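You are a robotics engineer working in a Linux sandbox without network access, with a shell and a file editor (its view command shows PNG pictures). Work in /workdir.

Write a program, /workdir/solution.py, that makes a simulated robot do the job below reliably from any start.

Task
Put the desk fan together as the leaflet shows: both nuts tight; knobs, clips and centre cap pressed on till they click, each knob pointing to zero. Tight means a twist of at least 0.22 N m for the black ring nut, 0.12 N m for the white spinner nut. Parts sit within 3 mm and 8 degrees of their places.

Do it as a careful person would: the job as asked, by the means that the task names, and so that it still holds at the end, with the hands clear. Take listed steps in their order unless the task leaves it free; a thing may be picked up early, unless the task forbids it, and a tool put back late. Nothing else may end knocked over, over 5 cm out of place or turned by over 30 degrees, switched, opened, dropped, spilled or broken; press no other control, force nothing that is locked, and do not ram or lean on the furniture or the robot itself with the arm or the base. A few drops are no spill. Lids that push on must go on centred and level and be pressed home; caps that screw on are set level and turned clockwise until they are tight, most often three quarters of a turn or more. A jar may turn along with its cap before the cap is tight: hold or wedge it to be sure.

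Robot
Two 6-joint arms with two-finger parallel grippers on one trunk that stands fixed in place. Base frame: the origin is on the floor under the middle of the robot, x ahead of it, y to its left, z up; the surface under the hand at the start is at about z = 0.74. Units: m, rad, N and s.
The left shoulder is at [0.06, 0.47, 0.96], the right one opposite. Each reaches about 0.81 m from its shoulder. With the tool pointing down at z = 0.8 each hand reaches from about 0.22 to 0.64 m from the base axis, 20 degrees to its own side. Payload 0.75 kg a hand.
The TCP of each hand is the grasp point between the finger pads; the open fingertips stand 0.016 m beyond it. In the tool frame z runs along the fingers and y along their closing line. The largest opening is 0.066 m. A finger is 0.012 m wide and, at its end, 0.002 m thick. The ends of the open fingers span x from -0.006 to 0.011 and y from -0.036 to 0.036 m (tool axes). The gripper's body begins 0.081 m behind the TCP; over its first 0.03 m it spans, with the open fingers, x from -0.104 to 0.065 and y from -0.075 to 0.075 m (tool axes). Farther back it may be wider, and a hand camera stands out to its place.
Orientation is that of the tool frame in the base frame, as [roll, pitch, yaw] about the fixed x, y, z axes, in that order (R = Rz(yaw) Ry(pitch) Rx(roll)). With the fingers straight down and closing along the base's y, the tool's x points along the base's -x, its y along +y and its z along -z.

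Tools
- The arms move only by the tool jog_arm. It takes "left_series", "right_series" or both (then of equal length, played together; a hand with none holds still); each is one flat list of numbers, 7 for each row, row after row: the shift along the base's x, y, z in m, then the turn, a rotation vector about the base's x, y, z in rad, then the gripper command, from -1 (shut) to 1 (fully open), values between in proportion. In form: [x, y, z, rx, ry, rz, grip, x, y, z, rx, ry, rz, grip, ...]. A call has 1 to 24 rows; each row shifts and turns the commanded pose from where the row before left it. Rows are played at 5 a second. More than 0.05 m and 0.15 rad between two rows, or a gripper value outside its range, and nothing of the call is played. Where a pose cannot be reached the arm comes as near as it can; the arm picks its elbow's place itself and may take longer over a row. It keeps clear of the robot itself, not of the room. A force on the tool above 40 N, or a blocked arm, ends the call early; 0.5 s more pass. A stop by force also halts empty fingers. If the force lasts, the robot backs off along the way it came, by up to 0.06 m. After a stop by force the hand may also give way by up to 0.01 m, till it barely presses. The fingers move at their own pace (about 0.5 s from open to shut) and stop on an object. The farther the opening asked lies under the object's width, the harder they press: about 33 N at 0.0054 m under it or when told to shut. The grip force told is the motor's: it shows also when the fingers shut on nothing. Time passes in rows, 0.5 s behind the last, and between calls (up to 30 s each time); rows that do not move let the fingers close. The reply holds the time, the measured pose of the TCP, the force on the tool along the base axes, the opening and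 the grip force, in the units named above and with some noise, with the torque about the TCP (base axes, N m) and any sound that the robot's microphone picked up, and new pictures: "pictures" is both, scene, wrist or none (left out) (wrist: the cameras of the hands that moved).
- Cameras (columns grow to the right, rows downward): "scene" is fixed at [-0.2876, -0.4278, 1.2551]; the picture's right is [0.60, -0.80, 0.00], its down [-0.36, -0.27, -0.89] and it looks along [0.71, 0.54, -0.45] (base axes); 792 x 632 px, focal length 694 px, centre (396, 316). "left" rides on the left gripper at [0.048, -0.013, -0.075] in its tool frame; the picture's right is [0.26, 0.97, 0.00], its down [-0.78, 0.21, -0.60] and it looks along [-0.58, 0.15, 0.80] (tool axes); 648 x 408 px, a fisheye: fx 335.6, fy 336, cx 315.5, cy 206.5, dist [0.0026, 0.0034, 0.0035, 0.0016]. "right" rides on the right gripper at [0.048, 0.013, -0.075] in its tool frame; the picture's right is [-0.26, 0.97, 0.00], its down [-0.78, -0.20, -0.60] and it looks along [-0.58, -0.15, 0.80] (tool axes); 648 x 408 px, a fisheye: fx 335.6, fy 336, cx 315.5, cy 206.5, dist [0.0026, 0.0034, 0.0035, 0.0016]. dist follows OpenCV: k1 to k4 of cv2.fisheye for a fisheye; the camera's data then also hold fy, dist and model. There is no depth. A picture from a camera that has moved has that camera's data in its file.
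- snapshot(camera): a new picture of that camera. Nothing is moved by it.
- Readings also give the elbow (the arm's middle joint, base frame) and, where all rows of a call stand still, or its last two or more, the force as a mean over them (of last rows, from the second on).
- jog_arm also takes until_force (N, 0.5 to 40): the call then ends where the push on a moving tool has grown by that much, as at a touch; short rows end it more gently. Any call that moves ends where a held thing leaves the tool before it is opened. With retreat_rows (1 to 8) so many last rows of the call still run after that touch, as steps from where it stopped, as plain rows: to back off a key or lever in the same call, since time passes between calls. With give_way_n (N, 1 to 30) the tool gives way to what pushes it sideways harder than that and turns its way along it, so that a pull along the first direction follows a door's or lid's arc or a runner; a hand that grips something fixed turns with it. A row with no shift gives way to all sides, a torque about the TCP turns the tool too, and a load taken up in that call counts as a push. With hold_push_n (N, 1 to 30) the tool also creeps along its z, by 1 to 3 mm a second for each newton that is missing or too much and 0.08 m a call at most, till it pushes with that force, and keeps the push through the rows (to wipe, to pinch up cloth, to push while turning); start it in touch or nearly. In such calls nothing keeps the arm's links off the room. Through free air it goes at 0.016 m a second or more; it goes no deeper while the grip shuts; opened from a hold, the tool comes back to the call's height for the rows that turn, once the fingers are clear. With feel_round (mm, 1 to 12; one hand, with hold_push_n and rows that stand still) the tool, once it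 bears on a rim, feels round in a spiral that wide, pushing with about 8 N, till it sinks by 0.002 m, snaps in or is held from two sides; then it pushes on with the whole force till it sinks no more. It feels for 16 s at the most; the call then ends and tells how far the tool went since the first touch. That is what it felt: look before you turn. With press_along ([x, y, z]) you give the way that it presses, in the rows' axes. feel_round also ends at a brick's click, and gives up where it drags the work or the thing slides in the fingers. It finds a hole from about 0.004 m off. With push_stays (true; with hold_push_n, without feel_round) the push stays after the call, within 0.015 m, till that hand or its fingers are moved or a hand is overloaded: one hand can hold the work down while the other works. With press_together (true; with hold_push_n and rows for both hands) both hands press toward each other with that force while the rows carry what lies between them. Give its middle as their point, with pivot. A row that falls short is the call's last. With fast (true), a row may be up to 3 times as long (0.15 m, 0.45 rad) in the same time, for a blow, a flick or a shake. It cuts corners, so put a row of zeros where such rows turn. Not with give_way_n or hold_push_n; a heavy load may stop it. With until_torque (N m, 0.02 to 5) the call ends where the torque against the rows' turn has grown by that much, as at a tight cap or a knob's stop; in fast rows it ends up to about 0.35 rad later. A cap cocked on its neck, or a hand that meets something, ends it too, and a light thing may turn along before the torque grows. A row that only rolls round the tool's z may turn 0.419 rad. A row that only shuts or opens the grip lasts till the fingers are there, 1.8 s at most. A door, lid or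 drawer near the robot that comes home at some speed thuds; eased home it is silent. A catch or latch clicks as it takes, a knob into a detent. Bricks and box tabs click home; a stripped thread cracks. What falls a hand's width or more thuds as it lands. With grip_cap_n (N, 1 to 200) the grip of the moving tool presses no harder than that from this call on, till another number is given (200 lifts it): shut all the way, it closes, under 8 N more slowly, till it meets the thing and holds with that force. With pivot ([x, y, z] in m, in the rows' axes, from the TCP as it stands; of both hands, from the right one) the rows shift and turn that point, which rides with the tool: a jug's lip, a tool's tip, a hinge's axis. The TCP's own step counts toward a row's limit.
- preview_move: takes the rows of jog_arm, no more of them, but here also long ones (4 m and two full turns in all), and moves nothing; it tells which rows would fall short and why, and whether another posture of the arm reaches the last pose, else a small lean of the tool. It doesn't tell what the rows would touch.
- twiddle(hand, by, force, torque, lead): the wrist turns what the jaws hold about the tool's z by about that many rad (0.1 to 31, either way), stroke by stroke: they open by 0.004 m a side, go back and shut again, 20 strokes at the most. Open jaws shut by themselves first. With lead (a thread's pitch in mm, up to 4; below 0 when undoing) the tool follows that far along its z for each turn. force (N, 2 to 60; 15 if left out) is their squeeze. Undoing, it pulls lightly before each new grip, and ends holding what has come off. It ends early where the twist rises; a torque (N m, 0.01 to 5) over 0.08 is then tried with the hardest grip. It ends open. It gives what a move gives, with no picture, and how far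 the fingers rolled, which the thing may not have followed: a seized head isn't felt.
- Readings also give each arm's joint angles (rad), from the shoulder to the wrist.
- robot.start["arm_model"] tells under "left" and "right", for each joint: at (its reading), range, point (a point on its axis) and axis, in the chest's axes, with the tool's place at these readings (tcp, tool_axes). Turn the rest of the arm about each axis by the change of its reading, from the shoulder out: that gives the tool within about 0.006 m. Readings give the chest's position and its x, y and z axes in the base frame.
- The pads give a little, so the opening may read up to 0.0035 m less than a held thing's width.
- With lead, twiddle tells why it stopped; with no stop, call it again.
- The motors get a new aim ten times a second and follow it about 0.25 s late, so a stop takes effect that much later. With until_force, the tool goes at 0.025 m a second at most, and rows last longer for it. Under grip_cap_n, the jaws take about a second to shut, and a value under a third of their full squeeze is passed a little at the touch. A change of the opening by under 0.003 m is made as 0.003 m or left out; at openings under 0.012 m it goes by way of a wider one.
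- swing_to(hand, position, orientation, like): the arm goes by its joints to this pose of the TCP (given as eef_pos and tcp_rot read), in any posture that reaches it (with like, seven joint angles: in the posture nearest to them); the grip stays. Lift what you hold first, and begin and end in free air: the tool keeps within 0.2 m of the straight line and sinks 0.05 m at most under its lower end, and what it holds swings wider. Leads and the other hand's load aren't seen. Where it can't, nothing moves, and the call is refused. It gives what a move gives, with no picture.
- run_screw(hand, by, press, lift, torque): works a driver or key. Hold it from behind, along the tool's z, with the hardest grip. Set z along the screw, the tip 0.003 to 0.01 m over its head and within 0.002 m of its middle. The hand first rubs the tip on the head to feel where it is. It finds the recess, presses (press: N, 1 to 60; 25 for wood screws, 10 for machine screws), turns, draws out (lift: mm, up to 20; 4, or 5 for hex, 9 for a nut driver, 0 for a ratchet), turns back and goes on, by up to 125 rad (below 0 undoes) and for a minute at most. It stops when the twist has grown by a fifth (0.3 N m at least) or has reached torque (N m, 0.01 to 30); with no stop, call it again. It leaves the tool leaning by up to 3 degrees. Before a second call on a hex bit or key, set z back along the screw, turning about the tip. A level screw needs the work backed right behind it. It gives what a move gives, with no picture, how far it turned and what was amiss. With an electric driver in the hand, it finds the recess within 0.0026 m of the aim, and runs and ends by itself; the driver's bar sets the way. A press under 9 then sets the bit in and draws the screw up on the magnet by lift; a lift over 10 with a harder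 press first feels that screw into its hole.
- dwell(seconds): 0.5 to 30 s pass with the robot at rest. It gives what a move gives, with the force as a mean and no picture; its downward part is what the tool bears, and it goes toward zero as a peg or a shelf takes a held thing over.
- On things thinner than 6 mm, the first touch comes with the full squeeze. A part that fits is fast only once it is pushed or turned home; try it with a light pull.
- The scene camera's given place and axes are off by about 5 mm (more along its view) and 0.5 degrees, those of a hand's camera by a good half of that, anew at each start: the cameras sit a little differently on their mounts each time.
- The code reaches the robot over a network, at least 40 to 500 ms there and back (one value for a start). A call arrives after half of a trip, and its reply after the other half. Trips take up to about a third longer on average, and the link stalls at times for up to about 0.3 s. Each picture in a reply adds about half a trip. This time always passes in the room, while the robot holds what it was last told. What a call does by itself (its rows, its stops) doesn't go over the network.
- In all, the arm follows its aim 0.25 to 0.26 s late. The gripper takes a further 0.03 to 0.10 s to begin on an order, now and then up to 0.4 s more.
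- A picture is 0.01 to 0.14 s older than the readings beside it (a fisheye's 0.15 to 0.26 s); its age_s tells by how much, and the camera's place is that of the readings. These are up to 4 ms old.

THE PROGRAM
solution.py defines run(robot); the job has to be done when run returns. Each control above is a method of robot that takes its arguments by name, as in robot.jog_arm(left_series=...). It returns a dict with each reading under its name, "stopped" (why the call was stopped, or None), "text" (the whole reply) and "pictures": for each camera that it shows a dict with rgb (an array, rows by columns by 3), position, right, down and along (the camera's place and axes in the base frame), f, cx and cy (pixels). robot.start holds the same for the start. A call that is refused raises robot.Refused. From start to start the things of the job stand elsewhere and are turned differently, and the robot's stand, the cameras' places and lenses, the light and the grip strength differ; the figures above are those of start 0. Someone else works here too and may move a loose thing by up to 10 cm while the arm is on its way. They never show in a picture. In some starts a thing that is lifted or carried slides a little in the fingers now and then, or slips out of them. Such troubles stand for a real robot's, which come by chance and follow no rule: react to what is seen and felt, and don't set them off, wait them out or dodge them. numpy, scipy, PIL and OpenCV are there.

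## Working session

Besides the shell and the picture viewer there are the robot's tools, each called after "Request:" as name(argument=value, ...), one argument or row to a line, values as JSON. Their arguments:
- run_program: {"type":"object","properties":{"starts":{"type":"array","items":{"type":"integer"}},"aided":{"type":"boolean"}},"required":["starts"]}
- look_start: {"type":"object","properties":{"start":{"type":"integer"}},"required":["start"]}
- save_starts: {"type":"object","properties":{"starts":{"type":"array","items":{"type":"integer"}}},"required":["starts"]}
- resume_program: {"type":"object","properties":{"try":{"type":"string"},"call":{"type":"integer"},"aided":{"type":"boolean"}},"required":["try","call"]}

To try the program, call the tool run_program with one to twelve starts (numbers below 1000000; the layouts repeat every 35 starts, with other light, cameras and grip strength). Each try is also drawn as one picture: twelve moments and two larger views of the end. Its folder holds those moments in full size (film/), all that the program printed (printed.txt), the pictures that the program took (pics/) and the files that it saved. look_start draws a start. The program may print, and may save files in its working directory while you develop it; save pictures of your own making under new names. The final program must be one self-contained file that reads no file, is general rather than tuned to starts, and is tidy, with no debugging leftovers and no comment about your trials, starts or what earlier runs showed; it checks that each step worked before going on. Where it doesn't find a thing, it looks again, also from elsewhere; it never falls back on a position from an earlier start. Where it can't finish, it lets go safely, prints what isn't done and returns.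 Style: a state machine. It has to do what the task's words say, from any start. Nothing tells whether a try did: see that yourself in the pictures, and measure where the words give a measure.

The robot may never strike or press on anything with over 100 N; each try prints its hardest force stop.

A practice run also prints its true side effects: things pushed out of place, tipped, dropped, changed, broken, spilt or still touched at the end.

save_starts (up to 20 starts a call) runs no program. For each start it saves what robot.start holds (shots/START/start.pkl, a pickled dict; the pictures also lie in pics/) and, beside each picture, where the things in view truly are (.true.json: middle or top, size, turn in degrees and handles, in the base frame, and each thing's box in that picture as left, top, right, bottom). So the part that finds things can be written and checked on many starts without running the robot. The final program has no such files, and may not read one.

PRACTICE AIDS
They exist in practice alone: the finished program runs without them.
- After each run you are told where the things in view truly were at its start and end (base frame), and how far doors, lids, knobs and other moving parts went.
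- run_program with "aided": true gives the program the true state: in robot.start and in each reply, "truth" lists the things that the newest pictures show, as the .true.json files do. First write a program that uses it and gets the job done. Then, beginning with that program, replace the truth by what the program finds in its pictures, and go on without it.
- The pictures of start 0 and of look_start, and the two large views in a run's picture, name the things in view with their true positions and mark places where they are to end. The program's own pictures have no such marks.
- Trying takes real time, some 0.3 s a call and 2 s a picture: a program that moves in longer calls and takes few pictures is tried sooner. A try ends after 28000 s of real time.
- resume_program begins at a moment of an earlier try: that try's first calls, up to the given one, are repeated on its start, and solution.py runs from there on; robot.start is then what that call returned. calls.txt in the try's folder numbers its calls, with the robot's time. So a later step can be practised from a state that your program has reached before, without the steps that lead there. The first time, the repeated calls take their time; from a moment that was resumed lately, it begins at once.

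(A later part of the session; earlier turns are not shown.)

```bash
cd /workdir; cat src/e_parts.py src/c_view.py src/d_fingers.py
```

```text
from d_fingers import *  # BUILD-DROP

# ----------------------------------------------------------------------------------------------
# The parts of the fan.  Each has its origin in the middle of its underside and z along its axis;
# the stand's origin is under the motor's axis, with the knobs toward -y.
# ----------------------------------------------------------------------------------------------

TAB_RADIUS = 84.3
TAB_ANGLES = (45, 135, 225, 315)
KNOB_X, KNOB_Y = 32.0, -66.0


def stand_body():
    solids = [Solid((62.1, 72.1, 22.5), (0, 20.8), shows="tc", at=placed(0, -22), pitch=4),
              Solid((62, 72, 22.4), (1, 18), ANY, "b", placed(0, -22), pitch=8),
              Solid(26.9, (45.9, 87.8)),
              Solid((12.6, 12.6, 0.3), (87.8, 93.1), ANY, "tc"),
              Solid(9.9, (93.1, 106.4), ANY, "tc"),
              Solid(2.8, (106.4, 144), ANY, "ts")]
    for side in (-1, 1):
        solids += [Solid(2.85, (22, 30.5), ANY, "s", placed(side * KNOB_X, KNOB_Y), pitch=1.5),
                   Solid((3.2, 9.9, 0.5), (22, 71.3), ANY, "tcs", placed(side * 31.3, 0), pitch=4),
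                   Solid(7.55, (34.6, 39.1), TEAL, "tbs", placed(0, 0, 62.5, rot_y(side * 90 * DEG)))]
        for vent in (rot_z(angle * DEG) for angle in range(0, 360, 20)):
            solids.append(Wire(vent @ (27, side * 1.2, 54), vent @ (27, side * 1.2, 72), vent @ (0, side, 0), DARK, 4))
    return Body(solids)


def white_guard_body():
    solids = [Solid(76.6, (26, 36.3), shows="tcbsh", hole=71.9, pitch=4),
              Solid(27.2, (0, 5.2), shows="tch", hole=(13.2, 13.2, 0.2))]
    for tab in map(round_about, TAB_ANGLES):
        solids += [Solid((9.4, 7, 2), (32, 36.5), shows="t", at=tab @ placed(82.3)),
                   Solid(2.4, (36.5, 48.9), ANY, "ts", tab @ placed(TAB_RADIUS))]
    return Body(solids)


def teal_guard_body():
    solids = [Solid(76.5, (0, 6), TEAL, "bs", hole=72.5, pitch=4),
              Solid(21.7, (30, 33.2), TEAL, "t"),
              Solid(9.8, (33.2, 43.5), ANY, "tc")]
    for tab in map(round_about, TAB_ANGLES):
        solids += [Solid((9.4, 6.9, 2), (0, 4.7), TEAL, "tb", tab @ placed(82.3)),
                   Solid(3.8, (0, 4.7), ANY, "hc", tab @ placed(TAB_RADIUS), hole=2.8, solid=False)]
    return Body(solids)


def propeller_body():
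    blade = np.array([(16.1, -13.6, 3.5), (25.9, -25.4, 2.8), (35.8, -33.4, 2.8), (44.2, -33.5, 3.8),
                      (52.9, -28.6, 5.2), (62.0, -11.5, 8.3), (62.8, 6.1, 10.9), (56.7, 22.2, 13.5),
                      (49.1, 30.4, 14.9), (41.0, 32.5, 16.0), (30.9, 28.3, 16.6), (17.2, 13.9, 15.8)])
    solids = [Solid(15.1, (0, 20), ANY, "tch", hole=3.0, pitch=1.5)]
    for angle in (0, 120, 240):
        corners = blade @ rot_z(angle * DEG).T
        solids += [Wire(a, b, np.cross(b - a, UP), WARM, 4) for a, b in zip(corners, corners[1:])]
    return Body(solids)


def knob_body(look):
    return Body([Solid(13.1, (0, 13.7), look, "tbs", pitch=1.5),
                 Solid((1.2, 5.1, 0.1), (15.9, 16), LIGHT, "t", placed(0, 5.9), pitch=0.8, solid=False)])


def lid_body(radius, height, *marks):
    return Body([Solid(radius, (0, height), ANY, "t", pitch=1.5),
                 Solid(radius, (0, height - 1), ANY, "bs", pitch=1.5), *marks])


def hoops(*rings):
    """Thin rings, as (radius, height) pairs, that stand in for a guard's wires."""
    return [Solid(radius, (z - 1, z), hole=radius - 1) for radius, z in rings]


class Kind:
    """A sort of part.  Sizes are given in millimetres.
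    tint: the mixes of log colours in which it stands out from what lies round it
    period: the turn in degrees after which it looks the same, 0 if it is round
    hold: the width between the pads, the height of their middle, and of the fingertips"""

    def __init__(self, name, body, radius, height, tint, hold, period=0, bulk=()):
        self.name, self.body, self.tint, self.period = name, body, np.atleast_2d(np.asarray(tint, np.float32)), period
        self.radius, self.height = radius * MM, height * MM
        self.small = radius < 30
        self.width, self.hold_z, self.tips_z = np.array(hold) * MM
        solids = [solid for solid in body.solids if solid.solid] + list(bulk)
        self.skin = np.concatenate([solid.skin(5 * MM) for solid in solids]
                                   + [solid.rows[0] for solid in body.solids if isinstance(solid, Wire)])
        self.hull = Hull(self.skin)
        self.opening = min(self.width + 14 * MM, FULL_GAP)
        self.release = min(self.width + 10 * MM, FULL_GAP)
        self.hover = max(35 * MM, self.height - self.tips_z + 15 * MM)


BLACK, WHITE, BRIGHT = (-0.4, -0.4, -0.4), (0, 0.6, 2.4), 3 * np.eye(3, dtype=np.float32)
STAND = Kind("stand", stand_body(), 104, 144, BRIGHT, (53.8, 82, 73), 360)
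SPEED_KNOB = Kind("speed knob", knob_body(DARK), 13.1, 16, BLACK, (26.2, 10, 5), 360)
TIMER_KNOB = Kind("timer knob", knob_body(WARM), 13.1, 16, (1, -1, 0), (26.2, 10, 5), 360)
WHITE_GUARD = Kind("white guard", white_guard_body(), 92, 49, BRIGHT, (4.2, 33, 29.8), 90,
                   hoops((50, 5), (62, 10), (71, 20)))
RING_NUT = Kind("ring nut", Body([Solid(20.1, (0, 9.8), DARK, "tbsh", hole=11.1, pitch=1.5)]),
                20.1, 10, BLACK, (39.5, 5.5, 2))
SPACER = Kind("spacer", Body([Solid(8.05, (0, 8.3), WARM, "tcbsh", hole=3.0, pitch=1)]),
              8.05, 8.3, (-0.3, 1.5, -1.2), (16.1, 5, 2.2))
PROPELLER = Kind("propeller", propeller_body(), 63, 20, [(1, -1, 0), (0.5, 0, -0.5)], (30.2, 17, 13.8), 120)
SPINNER_NUT = Kind("spinner nut", lid_body(12.1, 13.5), 12.1, 14.5, WHITE, (24.2, 8, 4))
TEAL_GUARD = Kind("teal guard", teal_guard_body(), 92, 44, (-2, 1, 1), (19.6, 39, 35.3), 90,
                  hoops((76, 14), (70, 22), (60, 28), (45, 32), (33, 33)))
CLIP = Kind("clip", Body([Solid(6.35, (0, 11.4), DARK, "tbs", pitch=1)]), 6.35, 12.6, BLACK, (12.7, 8.5, 4.5))
CAP = Kind("centre cap", lid_body(19.1, 12.7, Solid(13.95, (13.9, 14), DARK, "t", pitch=2, solid=False),
                                  Solid(12.15, (13.9, 14), LIGHT, "t", pitch=2, solid=False)),
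           19.1, 14, WHITE, (38.2, 8, 4))
KNOBS, NUTS, GUARDS = (SPEED_KNOB, TIMER_KNOB), (RING_NUT, SPINNER_NUT), (WHITE_GUARD, TEAL_GUARD)


class Thing:
    """One part and where it lies."""

    def __init__(self, kind, where):
        self.kind, self.pose = kind, where

    @property
    def middle(self):
        return apply(self.pose, UP * self.kind.height / 2)

    @property
    def upright(self):
        return tilt_of(self.pose) < 7 * DEG

    @property
    def skin(self):
        return apply(self.pose, self.kind.skin)

    def covers(self, place):
        """Whether the place lies within its outline or right at it, seen from above."""
        if self.kind is STAND:
            return bool(np.all(np.abs(apply(inverse(self.pose), [*place[:2], 0])[:2] / MM - (0, -22)) < (62, 72)))
        radius = {PROPELLER: 20 * MM, WHITE_GUARD: 70 * MM, TEAL_GUARD: 76 * MM}.get(self.kind, self.kind.radius + 4 * MM)
        return norm(self.middle[:2] - place[:2]) < radius
from b_shapes import *  # BUILD-DROP

# ----------------------------------------------------------------------------------------------
# Pictures, and the fitting of bodies to their edges.
# ----------------------------------------------------------------------------------------------


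class View:
    """One picture with its lens.  Points are given in the camera's frame (right, down, along)."""

    def __init__(self, picture):
        self.smooth = cv2.GaussianBlur(np.asarray(picture["rgb"], np.uint16) * 256, (0, 0), 0.7)
        self.height, self.width = self.smooth.shape[:2]
        axes = np.c_[picture["right"], picture["down"], picture["along"]]
        self.pose = pose(picture["position"], Rotation.from_matrix(axes).as_matrix())
        self.fisheye = picture.get("model") == "fisheye"
        self.focal = np.array([picture["f"], picture.get("fy", picture["f"])], float)
        self.centre = np.array([picture["cx"], picture["cy"]], float) - (0 if self.fisheye else 0.5)
        self.bend = np.r_[np.asarray(picture.get("dist", np.zeros(4)), float)[3::-1], 1]
        self.free = np.ones((self.height, self.width), bool)

    def project(self, points):
        points = np.asarray(points, float)
        if not self.fisheye:
            return points[..., :2] / np.maximum(points[..., 2:], 1e-6) * self.focal + self.centre
        aside = np.hypot(points[..., :1], points[..., 1:2]) + 1e-12
        angle = np.arctan2(aside, points[..., 2:])
        return points[..., :2] * (angle * np.polyval(self.bend, angle ** 2) / aside) * self.focal + self.centre

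    def rays(self, pixels):
        flat = (np.asarray(pixels, float) - self.centre) / self.focal
        bent = np.hypot(flat[..., :1], flat[..., 1:]) + 1e-12
        angle = bent if self.fisheye else np.arctan(bent)
        for _ in range(5 if self.fisheye else 0):
            angle = bent / np.polyval(self.bend, angle ** 2)
        return np.concatenate([flat / bent * np.sin(angle), np.cos(angle)], axis=-1)

    def sees(self, pixels, border=3):
        """Which pixels lie in the picture and are not covered by the hand."""
        column, row = np.round(np.nan_to_num(pixels)).astype(int).T
        inside = (column >= border) & (column < self.width - border) & (row >= border) & (row < self.height - border)
        return inside & self.free[np.clip(row, 0, self.height - 1), np.clip(column, 0, self.width - 1)]

    def colours(self, pixels):
        pixels = np.asarray(pixels, np.float32)
        grid = pixels.reshape(-1, 1, 2) if pixels.ndim < 3 else pixels.reshape(len(pixels), -1, 2)
        found = cv2.remap(self.smooth, grid, None, cv2.INTER_LINEAR, borderMode=cv2.BORDER_REPLICATE)
        return found.reshape(pixels.shape[:-1] + (3,)) / np.float32(256)


# For each look, the mix of log colours that falls where an edge is crossed from the inside.
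FALLING = np.array([[0, 0, 0], [0.2, 0.3, 0.5], [-0.4, -0.4, -0.2], [-1, 0.5, 0.5], [1, 0, -1]], np.float32)


def edge_strength(inner, outer, looks):
    """How strongly the colours on the two sides speak of an edge with that look."""
    mean = (inner + outer).sum(-1) / 6
    strength = norm(inner - outer, axis=-1) / np.sqrt(mean + 12)
    fall = np.einsum("n...c,nc->n...", np.log((inner + 12) / (outer + 12)), FALLING[looks])
    plain = (looks == ANY).reshape((-1,) + (1,) * (fall.ndim - 1))
    return np.where(plain | (fall > 0), strength, 0)


class Outline:
    """The edges of a body as they should lie in a picture.  `blockers` are (body, pose) pairs."""

    def __init__(self, view, body, where, blockers=()):
        points, tangents, outward, looks = body.edges(inverse(where)[:3, 3])
        points = apply(where, points)
        seen = view.sees(view.project(points))
        for other, other_where in blockers:
            back = inverse(other_where)
            seen[seen] = ~other.hides(apply(back, points[seen]), back[:3, 3], 1.0 * MM)
        self.points, self.looks = points[seen], looks[seen]
        self.pixels = view.project(self.points)
        self.slopes = np.stack([view.project(self.points + 1e-5 * axis) - self.pixels for axis in np.eye(3)], 2) / 1e-5
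        tangents, outward = (np.einsum("nij,nj->ni", self.slopes, v[seen] @ where[:3, :3].T) for v in (tangents, outward))
        normals = tangents[:, ::-1] * [1, -1] / np.maximum(norm(tangents, axis=1), 1e-9)[:, None]
        self.normals = normals * np.where((normals * outward).sum(1) < 0, -1, 1)[:, None]

    def __len__(self):
        return len(self.points)

    def profiles(self, view, reach, step=0.5):
        """Offsets along the normals, in pixels, and the edge strength at each."""
        span = round(1 / step)
        offsets = np.arange(-round(reach / step) - span, round(reach / step) + span + 1) * step
        colours = view.colours(self.pixels[:, None] + offsets[:, None] * self.normals[:, None])
        return offsets[span:-span], edge_strength(colours[:, :-2 * span], colours[:, 2 * span:], self.looks)

    def match(self, view, spread):
        """For each point, how far off the likeliest edge lies along its normal, and how sure that is."""
        offsets, strength = self.profiles(view, 2.5 * spread + 1)
        before, middle, after = strength[:, :-2], strength[:, 1:-1], strength[:, 2:]
        sure = np.where((middle > before) & (middle >= after), middle ** 2 / (middle ** 2 + 1.5), 0)
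        best = np.argmax(sure * np.exp(-0.5 * (offsets[1:-1] / (1.5 * spread)) ** 2), axis=1)
        pick = np.arange(len(self)), best
        curve = np.minimum(before[pick] - 2 * middle[pick] + after[pick], -1e-6)
        shift = np.clip(0.5 * (before[pick] - after[pick]) / curve, -1, 1)
        return offsets[1:-1][best] + shift * (offsets[1] - offsets[0]), sure[pick]

    def jacobian(self, origin):
        """How the points move along their normals for a step of the body in the camera's frame."""
        by_shift = np.einsum("ni,nij->nj", self.normals, self.slopes)
        return np.c_[by_shift, np.cross(self.points - origin, by_shift)]


class Fit:
    """A pose in the camera's frame, its covariance, and the share of the edges that bear it out."""

    def __init__(self, where, covariance=None, support=0.0, count=0):
        self.where, self.covariance, self.support, self.count = where, covariance, support, count


def spread_of(shift, twist, axes=None):
    """Covariance of a pose from standard deviations along the given axes."""
    frame = np.kron(np.eye(2), np.eye(3) if axes is None else axes)
    return frame @ np.diag(np.r_[np.resize(shift, 3), np.resize(twist, 3)] ** 2) @ frame.T


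def fit_edges(view, body, where, expected, covariance, blockers=(), spreads=(4, 3, 2, 1.5, 1, 0.8, 0.8)):
    """Draw the body's pose onto the picture's edges, held by what is expected of it."""
    prior = np.linalg.inv(covariance)
    fit = Fit(where, covariance)
    for spread in spreads:
        outline = Outline(view, body, where, blockers)
        if len(outline) < 8:
            return Fit(where, covariance)
        offsets, sure = outline.match(view, spread)
        jacobian = outline.jacobian(where[:3, 3])
        wanted = difference(expected, where)
        step = np.zeros(6)
        for _ in range(4):
            misses = offsets - jacobian @ step
            weights = sure / (1 + (misses / spread) ** 2) ** 2 / max(spread, 1.0) ** 2
            information = jacobian.T @ (jacobian * weights[:, None]) + prior
            step = np.linalg.solve(information, jacobian.T @ (weights * offsets) + prior @ wanted)
        where = nudged(where, step)
        support = float(np.mean(sure * np.exp(-0.5 * (offsets - jacobian @ step) ** 2)))
        fit = Fit(where, np.linalg.inv(information), support, len(outline))
    return fit


def slide(view, body, where, reach, blockers=()):
    """Search the picture round a pose for the best match of the body's outline, by turning the
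    camera.  Returns the score and the pose."""
    outline = Outline(view, body, where, blockers)
    if len(outline) < 8:
        return 0.0, where
    chosen = np.unique(np.linspace(0, len(outline) - 1, 160).astype(int))
    stride = max(1.5, reach / 12)
    line = np.arange(-math.ceil(reach / stride), math.ceil(reach / stride) + 1) * stride
    shifts = np.stack(np.meshgrid(line, line), -1).reshape(-1, 2)
    pixels = outline.pixels[chosen, None] + shifts
    across = outline.normals[chosen, None] * (0.6 + 0.6 * stride)
    strength = edge_strength(view.colours(pixels - across), view.colours(pixels + across), outline.looks[chosen])
    scores = (strength ** 2 / (strength ** 2 + 6)).mean(0)
    best = np.argmax(scores)
    middle = outline.pixels.mean(0)
    swing = turn_between(view.rays(middle), view.rays(middle + shifts[best]))
    return float(scores[best]), pose(rotation=swing) @ where


def sight(view, body, guesses, shift, twist, reach=0.0, blockers=(), tries=3):
    """The best fit near any of the guessed poses, all in the base frame.  Shift and twist say how
    far it may be from its guess, and the reach how far round each guess the picture is searched."""
    back = inverse(view.pose)
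    blockers = [(other, back @ where) for other, where in blockers]
    covariance = spread_of(shift, twist, back[:3, :3])
    starts = [(0.0, back @ guess, back @ guess) for guess in guesses]
    if reach:
        pixels = reach * view.focal[0] / norm(starts[0][1][:3, 3])
        starts = [(*slide(view, body, guess, pixels, blockers), guess) for _, _, guess in starts]
        starts = sorted(starts, key=lambda start: -start[0])[:tries]
    fits = [fit_edges(view, body, start, guess, covariance, blockers) for _, start, guess in starts]
    best = max(fits, key=lambda fit: fit.support)
    best.pose = view.pose @ best.where
    return best
from c_view import *  # BUILD-DROP

# ----------------------------------------------------------------------------------------------
# The fingers as the hand's camera sees them.  Millimetres in the tool frame; y counts outward
# from the pad.
# ----------------------------------------------------------------------------------------------

FULL_GAP = 0.066
TIP_X = 2.5
TIP_Z = 16.0
FINGER_HULLS = (
    [(4.8, -0.1, 16), (-4.8, -0.1, 16), (4.8, 2.2, 16), (-4.8, 2.2, 16),
     (17, 4.5, -40), (16.3, 26.2, -40), (-25, 5.5, -40), (-25, 26, -40)],
    [(x, y, z) for y in (5.5, 26) for x, z in ((17, -38), (21, -40.5), (23.5, -46), (23.5, -52), (21.5, -57), (17, -61),
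                                               (17, -80), (-29, -80), (-29, -52), (-25, -40))],
)


def finger_points(points, side, gap):
    return (np.array(points, float) + [TIP_X, gap / MM / 2, 0]) * [1, side, 1]


def open_fingers(gap):
    """The outlines of both fingers near their tips."""
    wires = []
    for side in (1, -1):
        near, far, outer, outer_root, far_root = finger_points(
            [(4.82, -0.09, TIP_Z), (-4.82, -0.09, TIP_Z), (4.82, 2.16, TIP_Z), (14.18, 21.86, -30), (-17.8, 3.53, -20)],
            side, gap)
        wires += [Wire(outer, outer_root, (0, side, 0.3), DARK, 30), Wire(far, far_root, (-1, 0, 0), DARK, 30),
                  Wire(far, near, (0, 0, 1), DARK, 10)]
    return Body(wires)


def mask_fingers(view, mount, gap):
    """Mark the pixels that the fingers cover."""
    covered = np.zeros(view.free.shape, np.uint8)
    shares = np.linspace(0, 1, 7)[:, None, None, None]
    for side in (1, -1):
        for hull in FINGER_HULLS:
            corners = apply(inverse(mount), finger_points(hull, side, gap) * MM)
            pixels = view.project(corners[:, None] * shares + corners * (1 - shares)).reshape(-1, 2)
            cv2.fillConvexPoly(covered, cv2.convexHull(np.round(pixels).astype(np.int32)), 1)
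    view.free = cv2.dilate(covered, np.ones((5, 5), np.uint8)) == 0


def fit_mount(view, given, gap):
    """The camera's true place on the hand, from the open fingers in its picture."""
    expected = inverse(given)
    covariance = spread_of((3 * MM, 3 * MM, 6 * MM), 0.3 * DEG)
    lever = np.eye(6)
    lever[:3, 3:] = np.cross(np.eye(3), expected[:3, 3]).T
    covariance = lever @ covariance @ lever.T
    starts = [nudged(expected, np.array([0, down, depth, 0, 0, 0]) * MM) for down in (-2, 2) for depth in (-6, 0, 6)]
    fits = [fit_edges(view, open_fingers(gap), start, expected, covariance, spreads=(10, 8, 6, 4, 3, 2, 1, 0.7, 0.7))
            for start in starts]
    best = max(fits, key=lambda fit: fit.support)
    return inverse(best.where), best.support
```

```bash
cd /workdir; cat src/g_finding.py src/b_shapes.py
```

```text
from f_arm import *  # BUILD-DROP

# ----------------------------------------------------------------------------------------------
# Finding things.  Pictures are laid flat onto a map of the table; a part's colour and size tell
# where it may be, and its edges tell how it lies.
# ----------------------------------------------------------------------------------------------

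TABLE_Z, BOARD_Z = 0.74, 0.748
BOARD_HALF = np.array([0.175, 0.39])
CELL = 2 * MM
MAP = np.stack(np.meshgrid(np.arange(0.16, 0.76, CELL), np.arange(-0.68, 0.68, CELL), indexing="ij"), -1)


def overhead(view, z):
    """The picture's log colours on the map at this height; not a number where it shows nothing."""
    points = lifted(MAP.reshape(-1, 2), z)
    pixels = view.project(apply(inverse(view.pose), points))
    offsets = view.pose[:3, 3] - points
    seen = view.sees(pixels) & (offsets[:, 2] > (0.5 if view.fisheye else 0.2) * norm(offsets, axis=1))
    logs = np.log(view.colours(pixels.reshape(MAP.shape)) + 12)
    logs[~seen.reshape(MAP.shape[:2])] = np.nan
    return logs


def standing_out(logs, kind):
    """For each cell, in how many directions a small part's tint is stronger inside its outline than outside."""
    tint = cv2.GaussianBlur(logs @ kind.tint[0], (0, 0), 0.6)
    total, known = np.zeros((2, *tint.shape), np.float32)
    for angle in np.arange(16) * math.pi / 8:
        inner, outer = (np.roll(tint, np.round(along(angle)[:2] * radius / CELL).astype(int), (0, 1))
                        for radius in (0.65 * kind.radius, 1.1 * kind.radius + 6 * MM))
        contrast = np.tanh((inner - outer) / np.float32(0.35))
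        shown = np.isfinite(contrast)
        total += np.where(shown, contrast, 0)
        known += shown
    enough = known >= 11
    return enough * cv2.dilate(enough * total / np.maximum(known, 14), np.ones((3, 3), np.uint8)), enough


def tinted(logs, kind, inset):
    """For each cell, how far its colour departs from the board's toward a large part's tint."""
    known = np.isfinite(logs[..., 0])
    sample = logs[known & (inset > 20 * MM)]
    if len(sample) < 1500:
        return np.zeros((2, *known.shape))
    excess = (np.nan_to_num(logs - np.median(sample, 0)) @ kind.tint.T).min(-1)
    if kind is WHITE_GUARD:
        excess = cv2.morphologyEx(np.clip(excess, -0.3, 1), cv2.MORPH_TOPHAT, np.ones((4, 4), np.uint8)) * (excess > 0.2)
    return np.array([np.clip(excess - 0.1, 0, 1) * ((inset > 0) | (kind.tint is not BRIGHT)), known])


def likelihoods(views, kinds, board):
    """For each kind, a map of how well the pictures agree that such a part lies there."""
    sums = {kind: np.zeros((2, *MAP.shape[:2]), np.float32) for kind in kinds}
    inset, near = board.inset(MAP), board.near(MAP)
    for view in views:
        low, high = overhead(view, BOARD_Z + 7 * MM), overhead(view, BOARD_Z + 22 * MM)
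        for kind in sums:
            sums[kind] += standing_out(low, kind) if kind.small else tinted(high, kind, inset) * near
    return {kind: cv2.GaussianBlur(total / (seen + 0.4), (0, 0), 1.5 if kind.small else 0.4 * kind.radius / CELL)
            for kind, (total, seen) in sums.items()}


def peaks(scores, apart, count):
    """The best places of a map with their scores, at least so far apart."""
    scores = scores * (scores == cv2.dilate(scores, np.ones((5, 5), np.uint8)))
    for _ in range(count):
        best = np.unravel_index(np.argmax(scores), scores.shape)
        if scores[best] <= 0:
            return
        yield MAP[best], float(scores[best])
        scores = np.where(norm(MAP - MAP[best], axis=-1) < apart, 0, scores)


class Board:
    """The grey board that the parts lie on or next to."""

    def __init__(self, views):
        slopes = []
        for view in views:
            blue = cv2.GaussianBlur(overhead(view, BOARD_Z) @ np.float32([-1, 0, 1]), (0, 0), 1)
            slopes.append(np.clip(np.gradient(blue), -0.05, 0.05))
        slopes = (np.nansum(slopes, 0) / (np.isfinite(slopes).sum(0) + 1)).astype(np.float32)
        middle = (np.array(MAP.shape[:2]) - 1) / 2
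        half = np.round(BOARD_HALF / CELL).astype(int)
        options = []
        for yaw in np.arange(-10, 10.1, 0.5) * DEG:
            spin = rot_z(yaw)[:2, :2]
            warp = np.c_[spin.T, middle[::-1] - spin.T @ middle[::-1]]
            score = 0
            for axis in (0, 1):
                slope = cv2.warpAffine(slopes[axis], warp, MAP.shape[1::-1], flags=cv2.INTER_LINEAR | cv2.WARP_INVERSE_MAP)
                line = cv2.blur(slope, (2 * half[1], 1) if axis == 0 else (1, 2 * half[0]), borderType=cv2.BORDER_CONSTANT)
                score = score + np.roll(line, half[axis], axis) - np.roll(line, -half[axis], axis)
            best = np.unravel_index(np.argmax(score), score.shape)
            options.append((score[best], yaw, MAP[0, 0] + (middle + spin @ (best - middle)) * CELL))
        _, yaw, centre = max(options, key=lambda option: option[0])
        self.pose = pose([*centre, BOARD_Z], rot_z(yaw))

    def local(self, points):
        return (np.asarray(points)[..., :2] - self.pose[:2, 3]) @ self.pose[:2, :2]

    def inset(self, points):
        """How far inside the board's edge these points lie."""
        return (BOARD_HALF - np.abs(self.local(points))).min(-1)

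    def near(self, points):
        """Which points lie on the board or beside it, short of the leaflet behind."""
        return (self.inset(points) > -0.16) & (np.abs(self.local(points)[..., 0] + 0.015) < BOARD_HALF[0] + 0.055)

    def ground(self, points):
        return np.where(self.inset(points) > -3 * MM, BOARD_Z, TABLE_Z)

    def outward(self, point):
        """The heading of the nearest edge."""
        local = self.local(point)
        axis = np.argmin(BOARD_HALF - np.abs(local))
        return heading(self.pose[:2, axis] * np.sign(local[axis]))


def lying(kind, place, rotation, ground):
    """The pose of a part, turned so, whose middle is over the place and whose foot is at that height."""
    where = pose([*place, 0] - rotation[:, 2] * kind.height / 2, rotation)
    return raised(where, ground - apply(where, kind.skin)[:, 2].min())


def ways_to_lie(kind, place, board):
    """Groups of poses in which such a part may rest at the place, each with how far it may tilt
    from them and how likely it is."""
    spins = [rot_z(yaw * DEG) for yaw in range(0, 1 if kind.small else kind.period, 15)]
    inset = board.inset(place)
    grounds = [z for z, near in ((BOARD_Z, inset > -10 * MM), (TABLE_Z, inset < 10 * MM - 0.8 * kind.radius)) if near]
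    groups = [([lying(kind, place, spin, z) for spin in spins], 0.5 * DEG, 1.0) for z in grounds]
    if -kind.radius - 10 * MM < inset < 10 * MM:
        out = board.outward(place)
        least = math.asin(min((BOARD_Z - TABLE_Z) / (2 * kind.radius), 1))
        tips = [rot_z(out) @ rot_y(tilt) for tilt in least * np.array([1.1, 1.5, 1.9]) if tilt < 50 * DEG]
        groups.append(([lying(kind, place, tip @ spin, TABLE_Z) for tip in tips for spin in spins], 4 * DEG, 0.93))
    if kind.small:
        sides = [rot_z(yaw * DEG) @ rot_y(90 * DEG) for yaw in range(0, 180, 20)]
        groups.append(([lying(kind, place, side, board.ground(place)) for side in sides], 1 * DEG, 0.85))
    return groups


def spun(where, kind, step):
    """The pose turned about its own axis through all that the kind's symmetry leaves open."""
    return [where @ round_about(yaw) for yaw in range(0, kind.period or 1, step)]


def pointed(view, where):
    """A knob's pose, turned so that its y runs along the light mark on its top."""
    turns = spun(where, SPEED_KNOB, 5)
    mark = np.linspace((0, 3, 16), (0, 9.5, 16), 6) * MM
    pixels = np.array([view.project(apply(inverse(view.pose) @ turned, mark)) for turned in turns])
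    light = view.colours(pixels)[..., 1] * view.sees(pixels.reshape(-1, 2)).reshape(pixels.shape[:2])
    return turns[np.argmax(light.mean(1))]


def pin_down(view, kind, guesses, shift, twist, reach=0.0, blockers=()):
    """Like sight, and with a second search for the turn about the axis where small marks alone show it."""
    fit = sight(view, kind.body, guesses, shift, twist, reach, blockers)
    if kind in KNOBS:
        return sight(view, kind.body, [pointed(view, fit.pose)], shift, twist, 0.0, blockers)
    if kind.small or not reach:
        return fit
    again = sight(view, kind.body, spun(fit.pose, kind, kind.period // 18), shift, twist, 5 * MM, blockers)
    return max(fit, again, key=lambda fit: fit.support)


def end_for_end(views, kind, where):
    """The pose, turned over if the end that shows best says so: the blind hole is in the underside."""
    ends = [(sense * unit(apply(inverse(where), view.pose[:3, 3]) - z * UP)[2], sense, z, view)
            for view in views for z, sense in ((kind.height - 0.8 * MM, 1), (0.0, -1))]
    facing, sense, z, view = max(ends, key=lambda end: end[0])
    if kind not in (*KNOBS, SPINNER_NUT, CLIP, CAP) or facing < 0.35:
        return where
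    seen = sight(view, kind.body, [where], 4 * MM, 1 * DEG, 7 * MM)
    rings = [lifted(rounded_outline(*[share * kind.radius] * 3, 12)[0], z) for share in (0.12, 0.65)]
    centre, around = (view.colours(view.project(apply(seen.where, ring))).mean(1) + 5 for ring in rings)
    hollow = np.median(centre) < 0.76 * np.quantile(around, 0.3)
    return where @ pose(kind.height * UP, DOWN) if seen.support > 0.45 and hollow == (sense > 0) else where


def examine(views, kind, place, board, reach, blockers=()):
    """How such a part lies near the place, as these pictures show it."""
    options = []
    for guesses, tilt, odds in ways_to_lie(kind, place, board):
        fits = [pin_down(view, kind, guesses, (reach, reach, 1 * MM), (tilt, tilt, 10 * DEG), reach, blockers) for view in views]
        best = max(fits, key=lambda fit: fit.support)
        apart = np.mean([min(norm(Thing(kind, fit.pose).middle - Thing(kind, best.pose).middle), 8 * MM) for fit in fits])
        options.append((np.mean([fit.support for fit in fits]) * odds - apart / (25 * MM), best))
    return max(options, key=lambda option: option[0])[1]


def best_views(views, kind, place):
    """The pictures that show most of such a part at the place, the nearest and fullest first."""
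    points = kind.skin[::7] + [*place, BOARD_Z]
    shares = {view: view.sees(view.project(apply(inverse(view.pose), points))).mean() for view in views}
    return sorted((view for view in views if shares[view] > (0.95 if kind.small else 0.5)),
                  key=lambda view: norm(view.pose[:3, 3] - points.mean(0)) / shares[view])


def find_things(views, kinds, board, known=()):
    """The parts of these kinds that the pictures show besides those that are known.  Larger ones
    are sought first, since a piece of one may look like a smaller one."""
    things, maps = [], likelihoods(views, kinds, board)
    find_things.options = []  # DEBUG
    for kind in sorted(maps, key=lambda kind: -kind.radius):
        others = [*known, *things]
        blockers = [(thing.kind.body, thing.pose) for thing in others if not thing.kind.small]
        options = []
        for place, score in peaks(maps[kind] * board.near(MAP), min(2 * kind.radius, 50 * MM), 20):
            if score < 0.3 * kind.small or sum(support > 0.75 for support, _ in options) >= kinds.count(kind):
                break
            showing = best_views(views, kind, place)[:3]
            if showing and not any(thing.covers(place) for thing in others):
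                fit = examine(showing, kind, place, board, 7 * MM if kind.small else 30 * MM, blockers)
                options.append((fit.support * (0.5 + 0.6 * score if kind.small else 1), Thing(kind, fit.pose)))
                find_things.options.append((options[-1][1], fit.support, score))  # DEBUG
        options.sort(key=lambda option: -option[0])
        things += [thing for support, thing in options[:kinds.count(kind)] if support > 0.55]
    return things


def level_at(x, y, yaw):
    return pose([x, y, BOARD_Z], rot_z(yaw))


def find_landmarks(views, board):
    """The stand and the guards on the board, from cameras that may be some degrees off."""
    marks = []
    find_landmarks.log = []  # DEBUG
    for kind, scores in likelihoods(views, (STAND, *GUARDS), board).items():
        for place, _ in peaks(scores, 70 * MM, 5):
            fits = [pin_down(view, kind, spun(level_at(*place, 0), kind, 15), 20 * MM, (3 * DEG, 3 * DEG, 10 * DEG), 55 * MM)
                    for view in best_views(views, kind, place)[:3]]
            best = max(fits, key=lambda fit: fit.support, default=Fit(None))
            find_landmarks.log.append((kind.name[:5], [round(f.support, 2) for f in fits]))  # DEBUG
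            if best.support > 0.56:
                marks.append(Thing(kind, level_at(*best.pose[:2, 3], yaw_of(best.pose))))
                break
    return marks


class Gauge:
    """Finds each arm's joint offsets from how large parts that stand on the board show in its pictures."""

    def __init__(self, arms):
        self.arms, self.sightings = arms, []
        self.places = np.zeros((0, 3))

    def misses(self, x, sightings):
        errors, places = dict(zip(self.arms, x[:18].reshape(2, 9))), x[18:].reshape(-1, 3)
        rows = [(errors[arm] - USUAL_ERRORS) / np.repeat([0.04, 2 * MM, 4 * MM], [6, 2, 1]) for arm in self.arms]
        rows.append((places - self.places).ravel())
        for arm, joints, number, where, weight in sightings:
            camera = arm.tool_at(joints, errors[arm]) @ arm.mount
            miss = weight @ difference(inverse(camera) @ level_at(*places[number]), where)
            rows.append(miss / (1 + miss @ miss / 40) ** 0.25)
        return np.concatenate(rows)

    def add(self, marks, views, doubt):
        """Take these pictures of the marks into account.  The marks may lie off by the doubt."""
        first = len(self.places)
        self.places = np.r_[self.places, [[*mark.pose[:2, 3], yaw_of(mark.pose)] for mark in marks]]
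        for reach in (doubt, 8 * MM):
            twist, sightings = reach / 0.5, list(self.sightings)
            for number, mark in enumerate(marks, first):
                for view in best_views(views, mark.kind, mark.pose[:2, 3]):
                    guesses = [mark.pose @ pose(rotation=rot_z(yaw)) for yaw in (0, -twist, twist)]
                    fit = sight(view, mark.kind.body, guesses, reach / 2, twist, reach)
                    if fit.support > 0.55 and fit.count > 150:
                        weight = np.linalg.cholesky(np.linalg.inv(fit.covariance + spread_of(0.3 * MM, 0.002))).T
                        sightings.append((view.arm, view.joints, number, fit.where, weight))
            x = np.r_[self.arms[0].errors, self.arms[1].errors, self.places.ravel()]
            x = least_squares(self.misses, x, x_scale=0.01, args=(sightings,), max_nfev=15).x
            self.arms[0].errors, self.arms[1].errors = x[:18].reshape(2, 9)
            self.places = x[18:].reshape(-1, 3)
            for mark, place in zip(marks, self.places[first:]):
                mark.pose = level_at(*place)
            for view in views:
                view.arm.locate(view)
        self.sightings = sightings

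    @property
    def sure(self):
        return all(sum(sighting[0] is arm for sighting in self.sightings) >= 3 for arm in self.arms)
from a_geometry import *  # BUILD-DROP

# ----------------------------------------------------------------------------------------------
# Shapes: a body is a list of solids, each a rounded rectangle drawn out along its own z.
# ----------------------------------------------------------------------------------------------

# What lies on the inner side of an edge.  ANY marks a crease, where either side may be lighter.
ANY, LIGHT, DARK, TEAL, WARM = range(5)


def rounded_outline(a, b, radius, count):
    """Points and outward normals, evenly spread round a rounded rectangle of half sides a, b."""
    core = np.array([a - radius, b - radius])
    arc = radius * math.pi / 2
    lengths = np.array([2 * core[1], arc, 2 * core[0], arc] * 2)
    ends = np.r_[0, np.cumsum(lengths)]
    way = (np.arange(count) + 0.5) / count * ends[-1]
    angle = np.interp(way, ends, np.repeat(np.arange(5), 2)[:9] * math.pi / 2)
    corners = core * [[1, -1], [1, 1], [1, 1], [-1, 1], [-1, 1], [-1, -1], [-1, -1], [1, -1], [1, -1]]
    normals = np.c_[np.cos(angle), np.sin(angle)]
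    centres = np.c_[np.interp(way, ends, corners[:, 0]), np.interp(way, ends, corners[:, 1])]
    return centres + radius * normals, normals


def lifted(flat, z):
    return np.c_[flat, np.full(len(flat), z)]


class Solid:
    """Sizes are given in millimetres.  `shows` names the edges that can be seen in a picture:
    t top outline, c its near part (a crease), b bottom outline, s sides, h top of the hole.
    One that is not solid is a painted mark."""

    def __init__(self, outline, z, look=LIGHT, shows="tcbs", at=None, hole=None, pitch=2.5,
                 solid=True):
        self.outline = np.resize(np.array(outline, float), 3) * MM
        self.hole = None if hole is None else np.resize(np.array(hole, float), 3) * MM
        self.z = np.array(z, float) * MM
        self.look, self.shows, self.solid = look, shows, solid
        self.at = np.eye(4) if at is None else at
        self.to_local = inverse(self.at)
        a, b, radius = self.outline
        count = 4 * max(3, round((4 * (a + b) - 1.72 * radius) / (4 * pitch * MM)))
        self.rim = rounded_outline(a, b, radius, count)
        self.bore = None if hole is None else rounded_outline(*self.hole, count)
        steps = max(2, round((z[1] - z[0]) / pitch))
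        self.heights = np.interp((np.arange(steps) + 0.5) / steps, [0, 1], self.z)

    def edges(self, eye):
        """Points, tangents, outward directions, looks and visibility of the edges seen from eye."""
        eye = apply(self.to_local, eye)
        flat, normal = self.rim
        near = np.einsum("ij,ij->i", eye[:2] - flat, normal) > 0
        tangent = lifted(normal[:, ::-1] * [-1, 1], 0)
        rows = []
        for z, sense, name in ((self.z[1], 1, "t"), (self.z[0], -1, "b")):
            if name in self.shows:
                face_seen = (eye[2] - z) * sense > 0
                crease = near & face_seen & self.solid
                seen = (near & self.solid | face_seen) & (~crease | ("c" in self.shows))
                rows.append((lifted(flat, z), tangent, lifted(normal, sense),
                             np.where(crease, ANY, self.look), seen))
        if "s" in self.shows:
            for side in (1, -1):
                foot, outward = self.contour(eye, side)
                count = len(self.heights)
                rows.append((np.c_[np.tile(foot, (count, 1)), self.heights], np.tile(UP, (count, 1)),
                             np.tile(np.r_[outward, 0], (count, 1)), np.full(count, self.look),
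                             np.ones(count, bool)))
        if "h" in self.shows:
            flat, normal = self.bore
            far = np.einsum("ij,ij->i", eye[:2] - flat, normal) < 0
            rows.append((lifted(flat, self.z[1]), lifted(normal[:, ::-1] * [-1, 1], 0), lifted(-normal, 1),
                         np.full(len(flat), ANY), (~far | ("c" in self.shows)) & (eye[2] > self.z[1])))
        points, tangents, outward, looks, seen = (np.concatenate(column) for column in zip(*rows))
        rotation = self.at[:3, :3].T
        return apply(self.at, points), tangents @ rotation, outward @ rotation, looks, seen

    def contour(self, eye, side):
        """Where a ray from the eye grazes the side wall, and the wall's normal there."""
        radius = self.outline[2]
        corners = (self.outline[:2] - radius) * np.array([[1, 1], [1, -1], [-1, 1], [-1, -1]])
        offset = corners - eye[:2]
        ahead = heading(-eye)
        grazing = (side * wrap(np.arctan2(offset[:, 1], offset[:, 0]) - ahead)
                   + np.arcsin(np.minimum(1, radius / np.maximum(norm(offset, axis=1), 1e-9))))
        best = np.argmax(grazing)
        outward = along(ahead + side * (grazing[best] + math.pi / 2))[:2]
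        return corners[best] + radius * outward, outward

    def hides(self, points, eye, margin):
        """Which points lie behind this solid, grown by the margin, as seen from the eye."""
        points, eye = apply(self.to_local, points), apply(self.to_local, eye)
        ray = eye - points
        rise = np.where(np.abs(ray[:, 2]) < 1e-9, 1e-9, ray[:, 2])
        low, high = (self.z[0] - margin - points[:, 2]) / rise, (self.z[1] + margin - points[:, 2]) / rise
        enter, leave = np.maximum(np.minimum(low, high), 0), np.minimum(np.maximum(low, high), 1)
        first = points[:, :2] + ray[:, :2] * enter[:, None]
        last = points[:, :2] + ray[:, :2] * leave[:, None]
        core, radius = self.outline[:2] - self.outline[2], self.outline[2] + margin
        hit = enter < leave
        across = ray[:, 1::-1] * [1, -1]
        for axis in (across, -across, first - np.clip(first, -core, core), last - np.clip(last, -core, core)):
            nearest = np.minimum((first * axis).sum(1), (last * axis).sum(1))
            hit &= nearest <= np.abs(axis) @ core + max(radius, 1e-5) * norm(axis, axis=1)
        if self.hole is not None:
            core, radius = self.hole[:2] - self.hole[2], max(self.hole[2] - margin, 1e-5)
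            hit &= np.maximum(norm(first - np.clip(first, -core, core), axis=1),
                              norm(last - np.clip(last, -core, core), axis=1)) > radius
        return hit

    def skin(self, step):
        """Points spread over the solid's surface."""
        a, b, radius = self.outline
        depth = min(a, b) if self.hole is None else a - self.hole[0]
        rings = [(0.0, z) for z in np.linspace(*self.z, 2 + int(np.ptp(self.z) / step))]
        rings += [(inset, self.z[1]) for inset in np.arange(depth - 0.1 * MM, step / 2, -2 * step)]
        return apply(self.at, np.concatenate([
            lifted(rounded_outline(a - inset, b - inset, max(radius - inset, 0), 4 + int(3.5 * (a + b - 2 * inset) / step))[0], z)
            for inset, z in rings]))


class Wire:
    """A straight edge from one point to another, in millimetres, that hides nothing."""

    solid, shows, at = False, "edge", np.eye(4)

    def __init__(self, first, last, outward, look, count):
        first, last = np.array(first, float) * MM, np.array(last, float) * MM
        shares = (np.arange(count) + 0.7) / (count + 0.4)
        self.rows = (first + shares[:, None] * (last - first), np.tile(unit(last - first), (count, 1)),
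                     np.tile(np.array(outward, float), (count, 1)), np.full(count, look), np.ones(count, bool))

    def edges(self, eye):
        points, tangents, outward, looks, seen = self.rows
        rotation = self.at[:3, :3].T
        return apply(self.at, points), tangents @ rotation, outward @ rotation, looks, seen


class Body:
    def __init__(self, solids):
        self.solids = list(solids)

    def __add__(self, other):
        return Body(self.solids + other.solids)

    def moved(self, where):
        solids = [copy.copy(solid) for solid in self.solids]
        for solid in solids:
            solid.at = where @ solid.at
            solid.to_local = inverse(solid.at)
        return Body(solids)

    def all_edges(self, eye):
        rows = [solid.edges(eye) for solid in self.solids if solid.shows]
        return [np.concatenate(column) for column in zip(*rows)]

    def hides(self, points, eye, margin):
        hidden = np.zeros(len(points), bool)
        for solid in self.solids:
            if solid.solid:
                hidden |= solid.hides(points, eye, margin)
        return hidden

    def edges(self, eye):
        """The edges in sight from the eye: points, tangents, outward directions and looks."""
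        *columns, seen = self.all_edges(eye)
        seen[seen] = ~self.hides(columns[0][seen], eye, -0.2 * MM)
        return [column[seen] for column in columns]


class Hull:
    """The convex hull of some points."""

    def __init__(self, points):
        self.planes = np.unique(np.round(ConvexHull(points).equations, 5), axis=0)
        self.bounds = np.min(points, 0) - 20 * MM, np.max(points, 0) + 20 * MM

    def distance(self, points):
        """About how far the nearest of these points lies from it, up to two centimetres."""
        near = points[((points > self.bounds[0]) & (points < self.bounds[1])).all(1)]
        return (near @ self.planes[:, :3].T + self.planes[:, 3]).max(1).min(initial=20 * MM)


def placed(x=0.0, y=0.0, z=0.0, rotation=None):
    return pose(np.array([x, y, z], float) * MM, rotation)


def round_about(degrees):
    return pose(rotation=rot_z(degrees * DEG))
```

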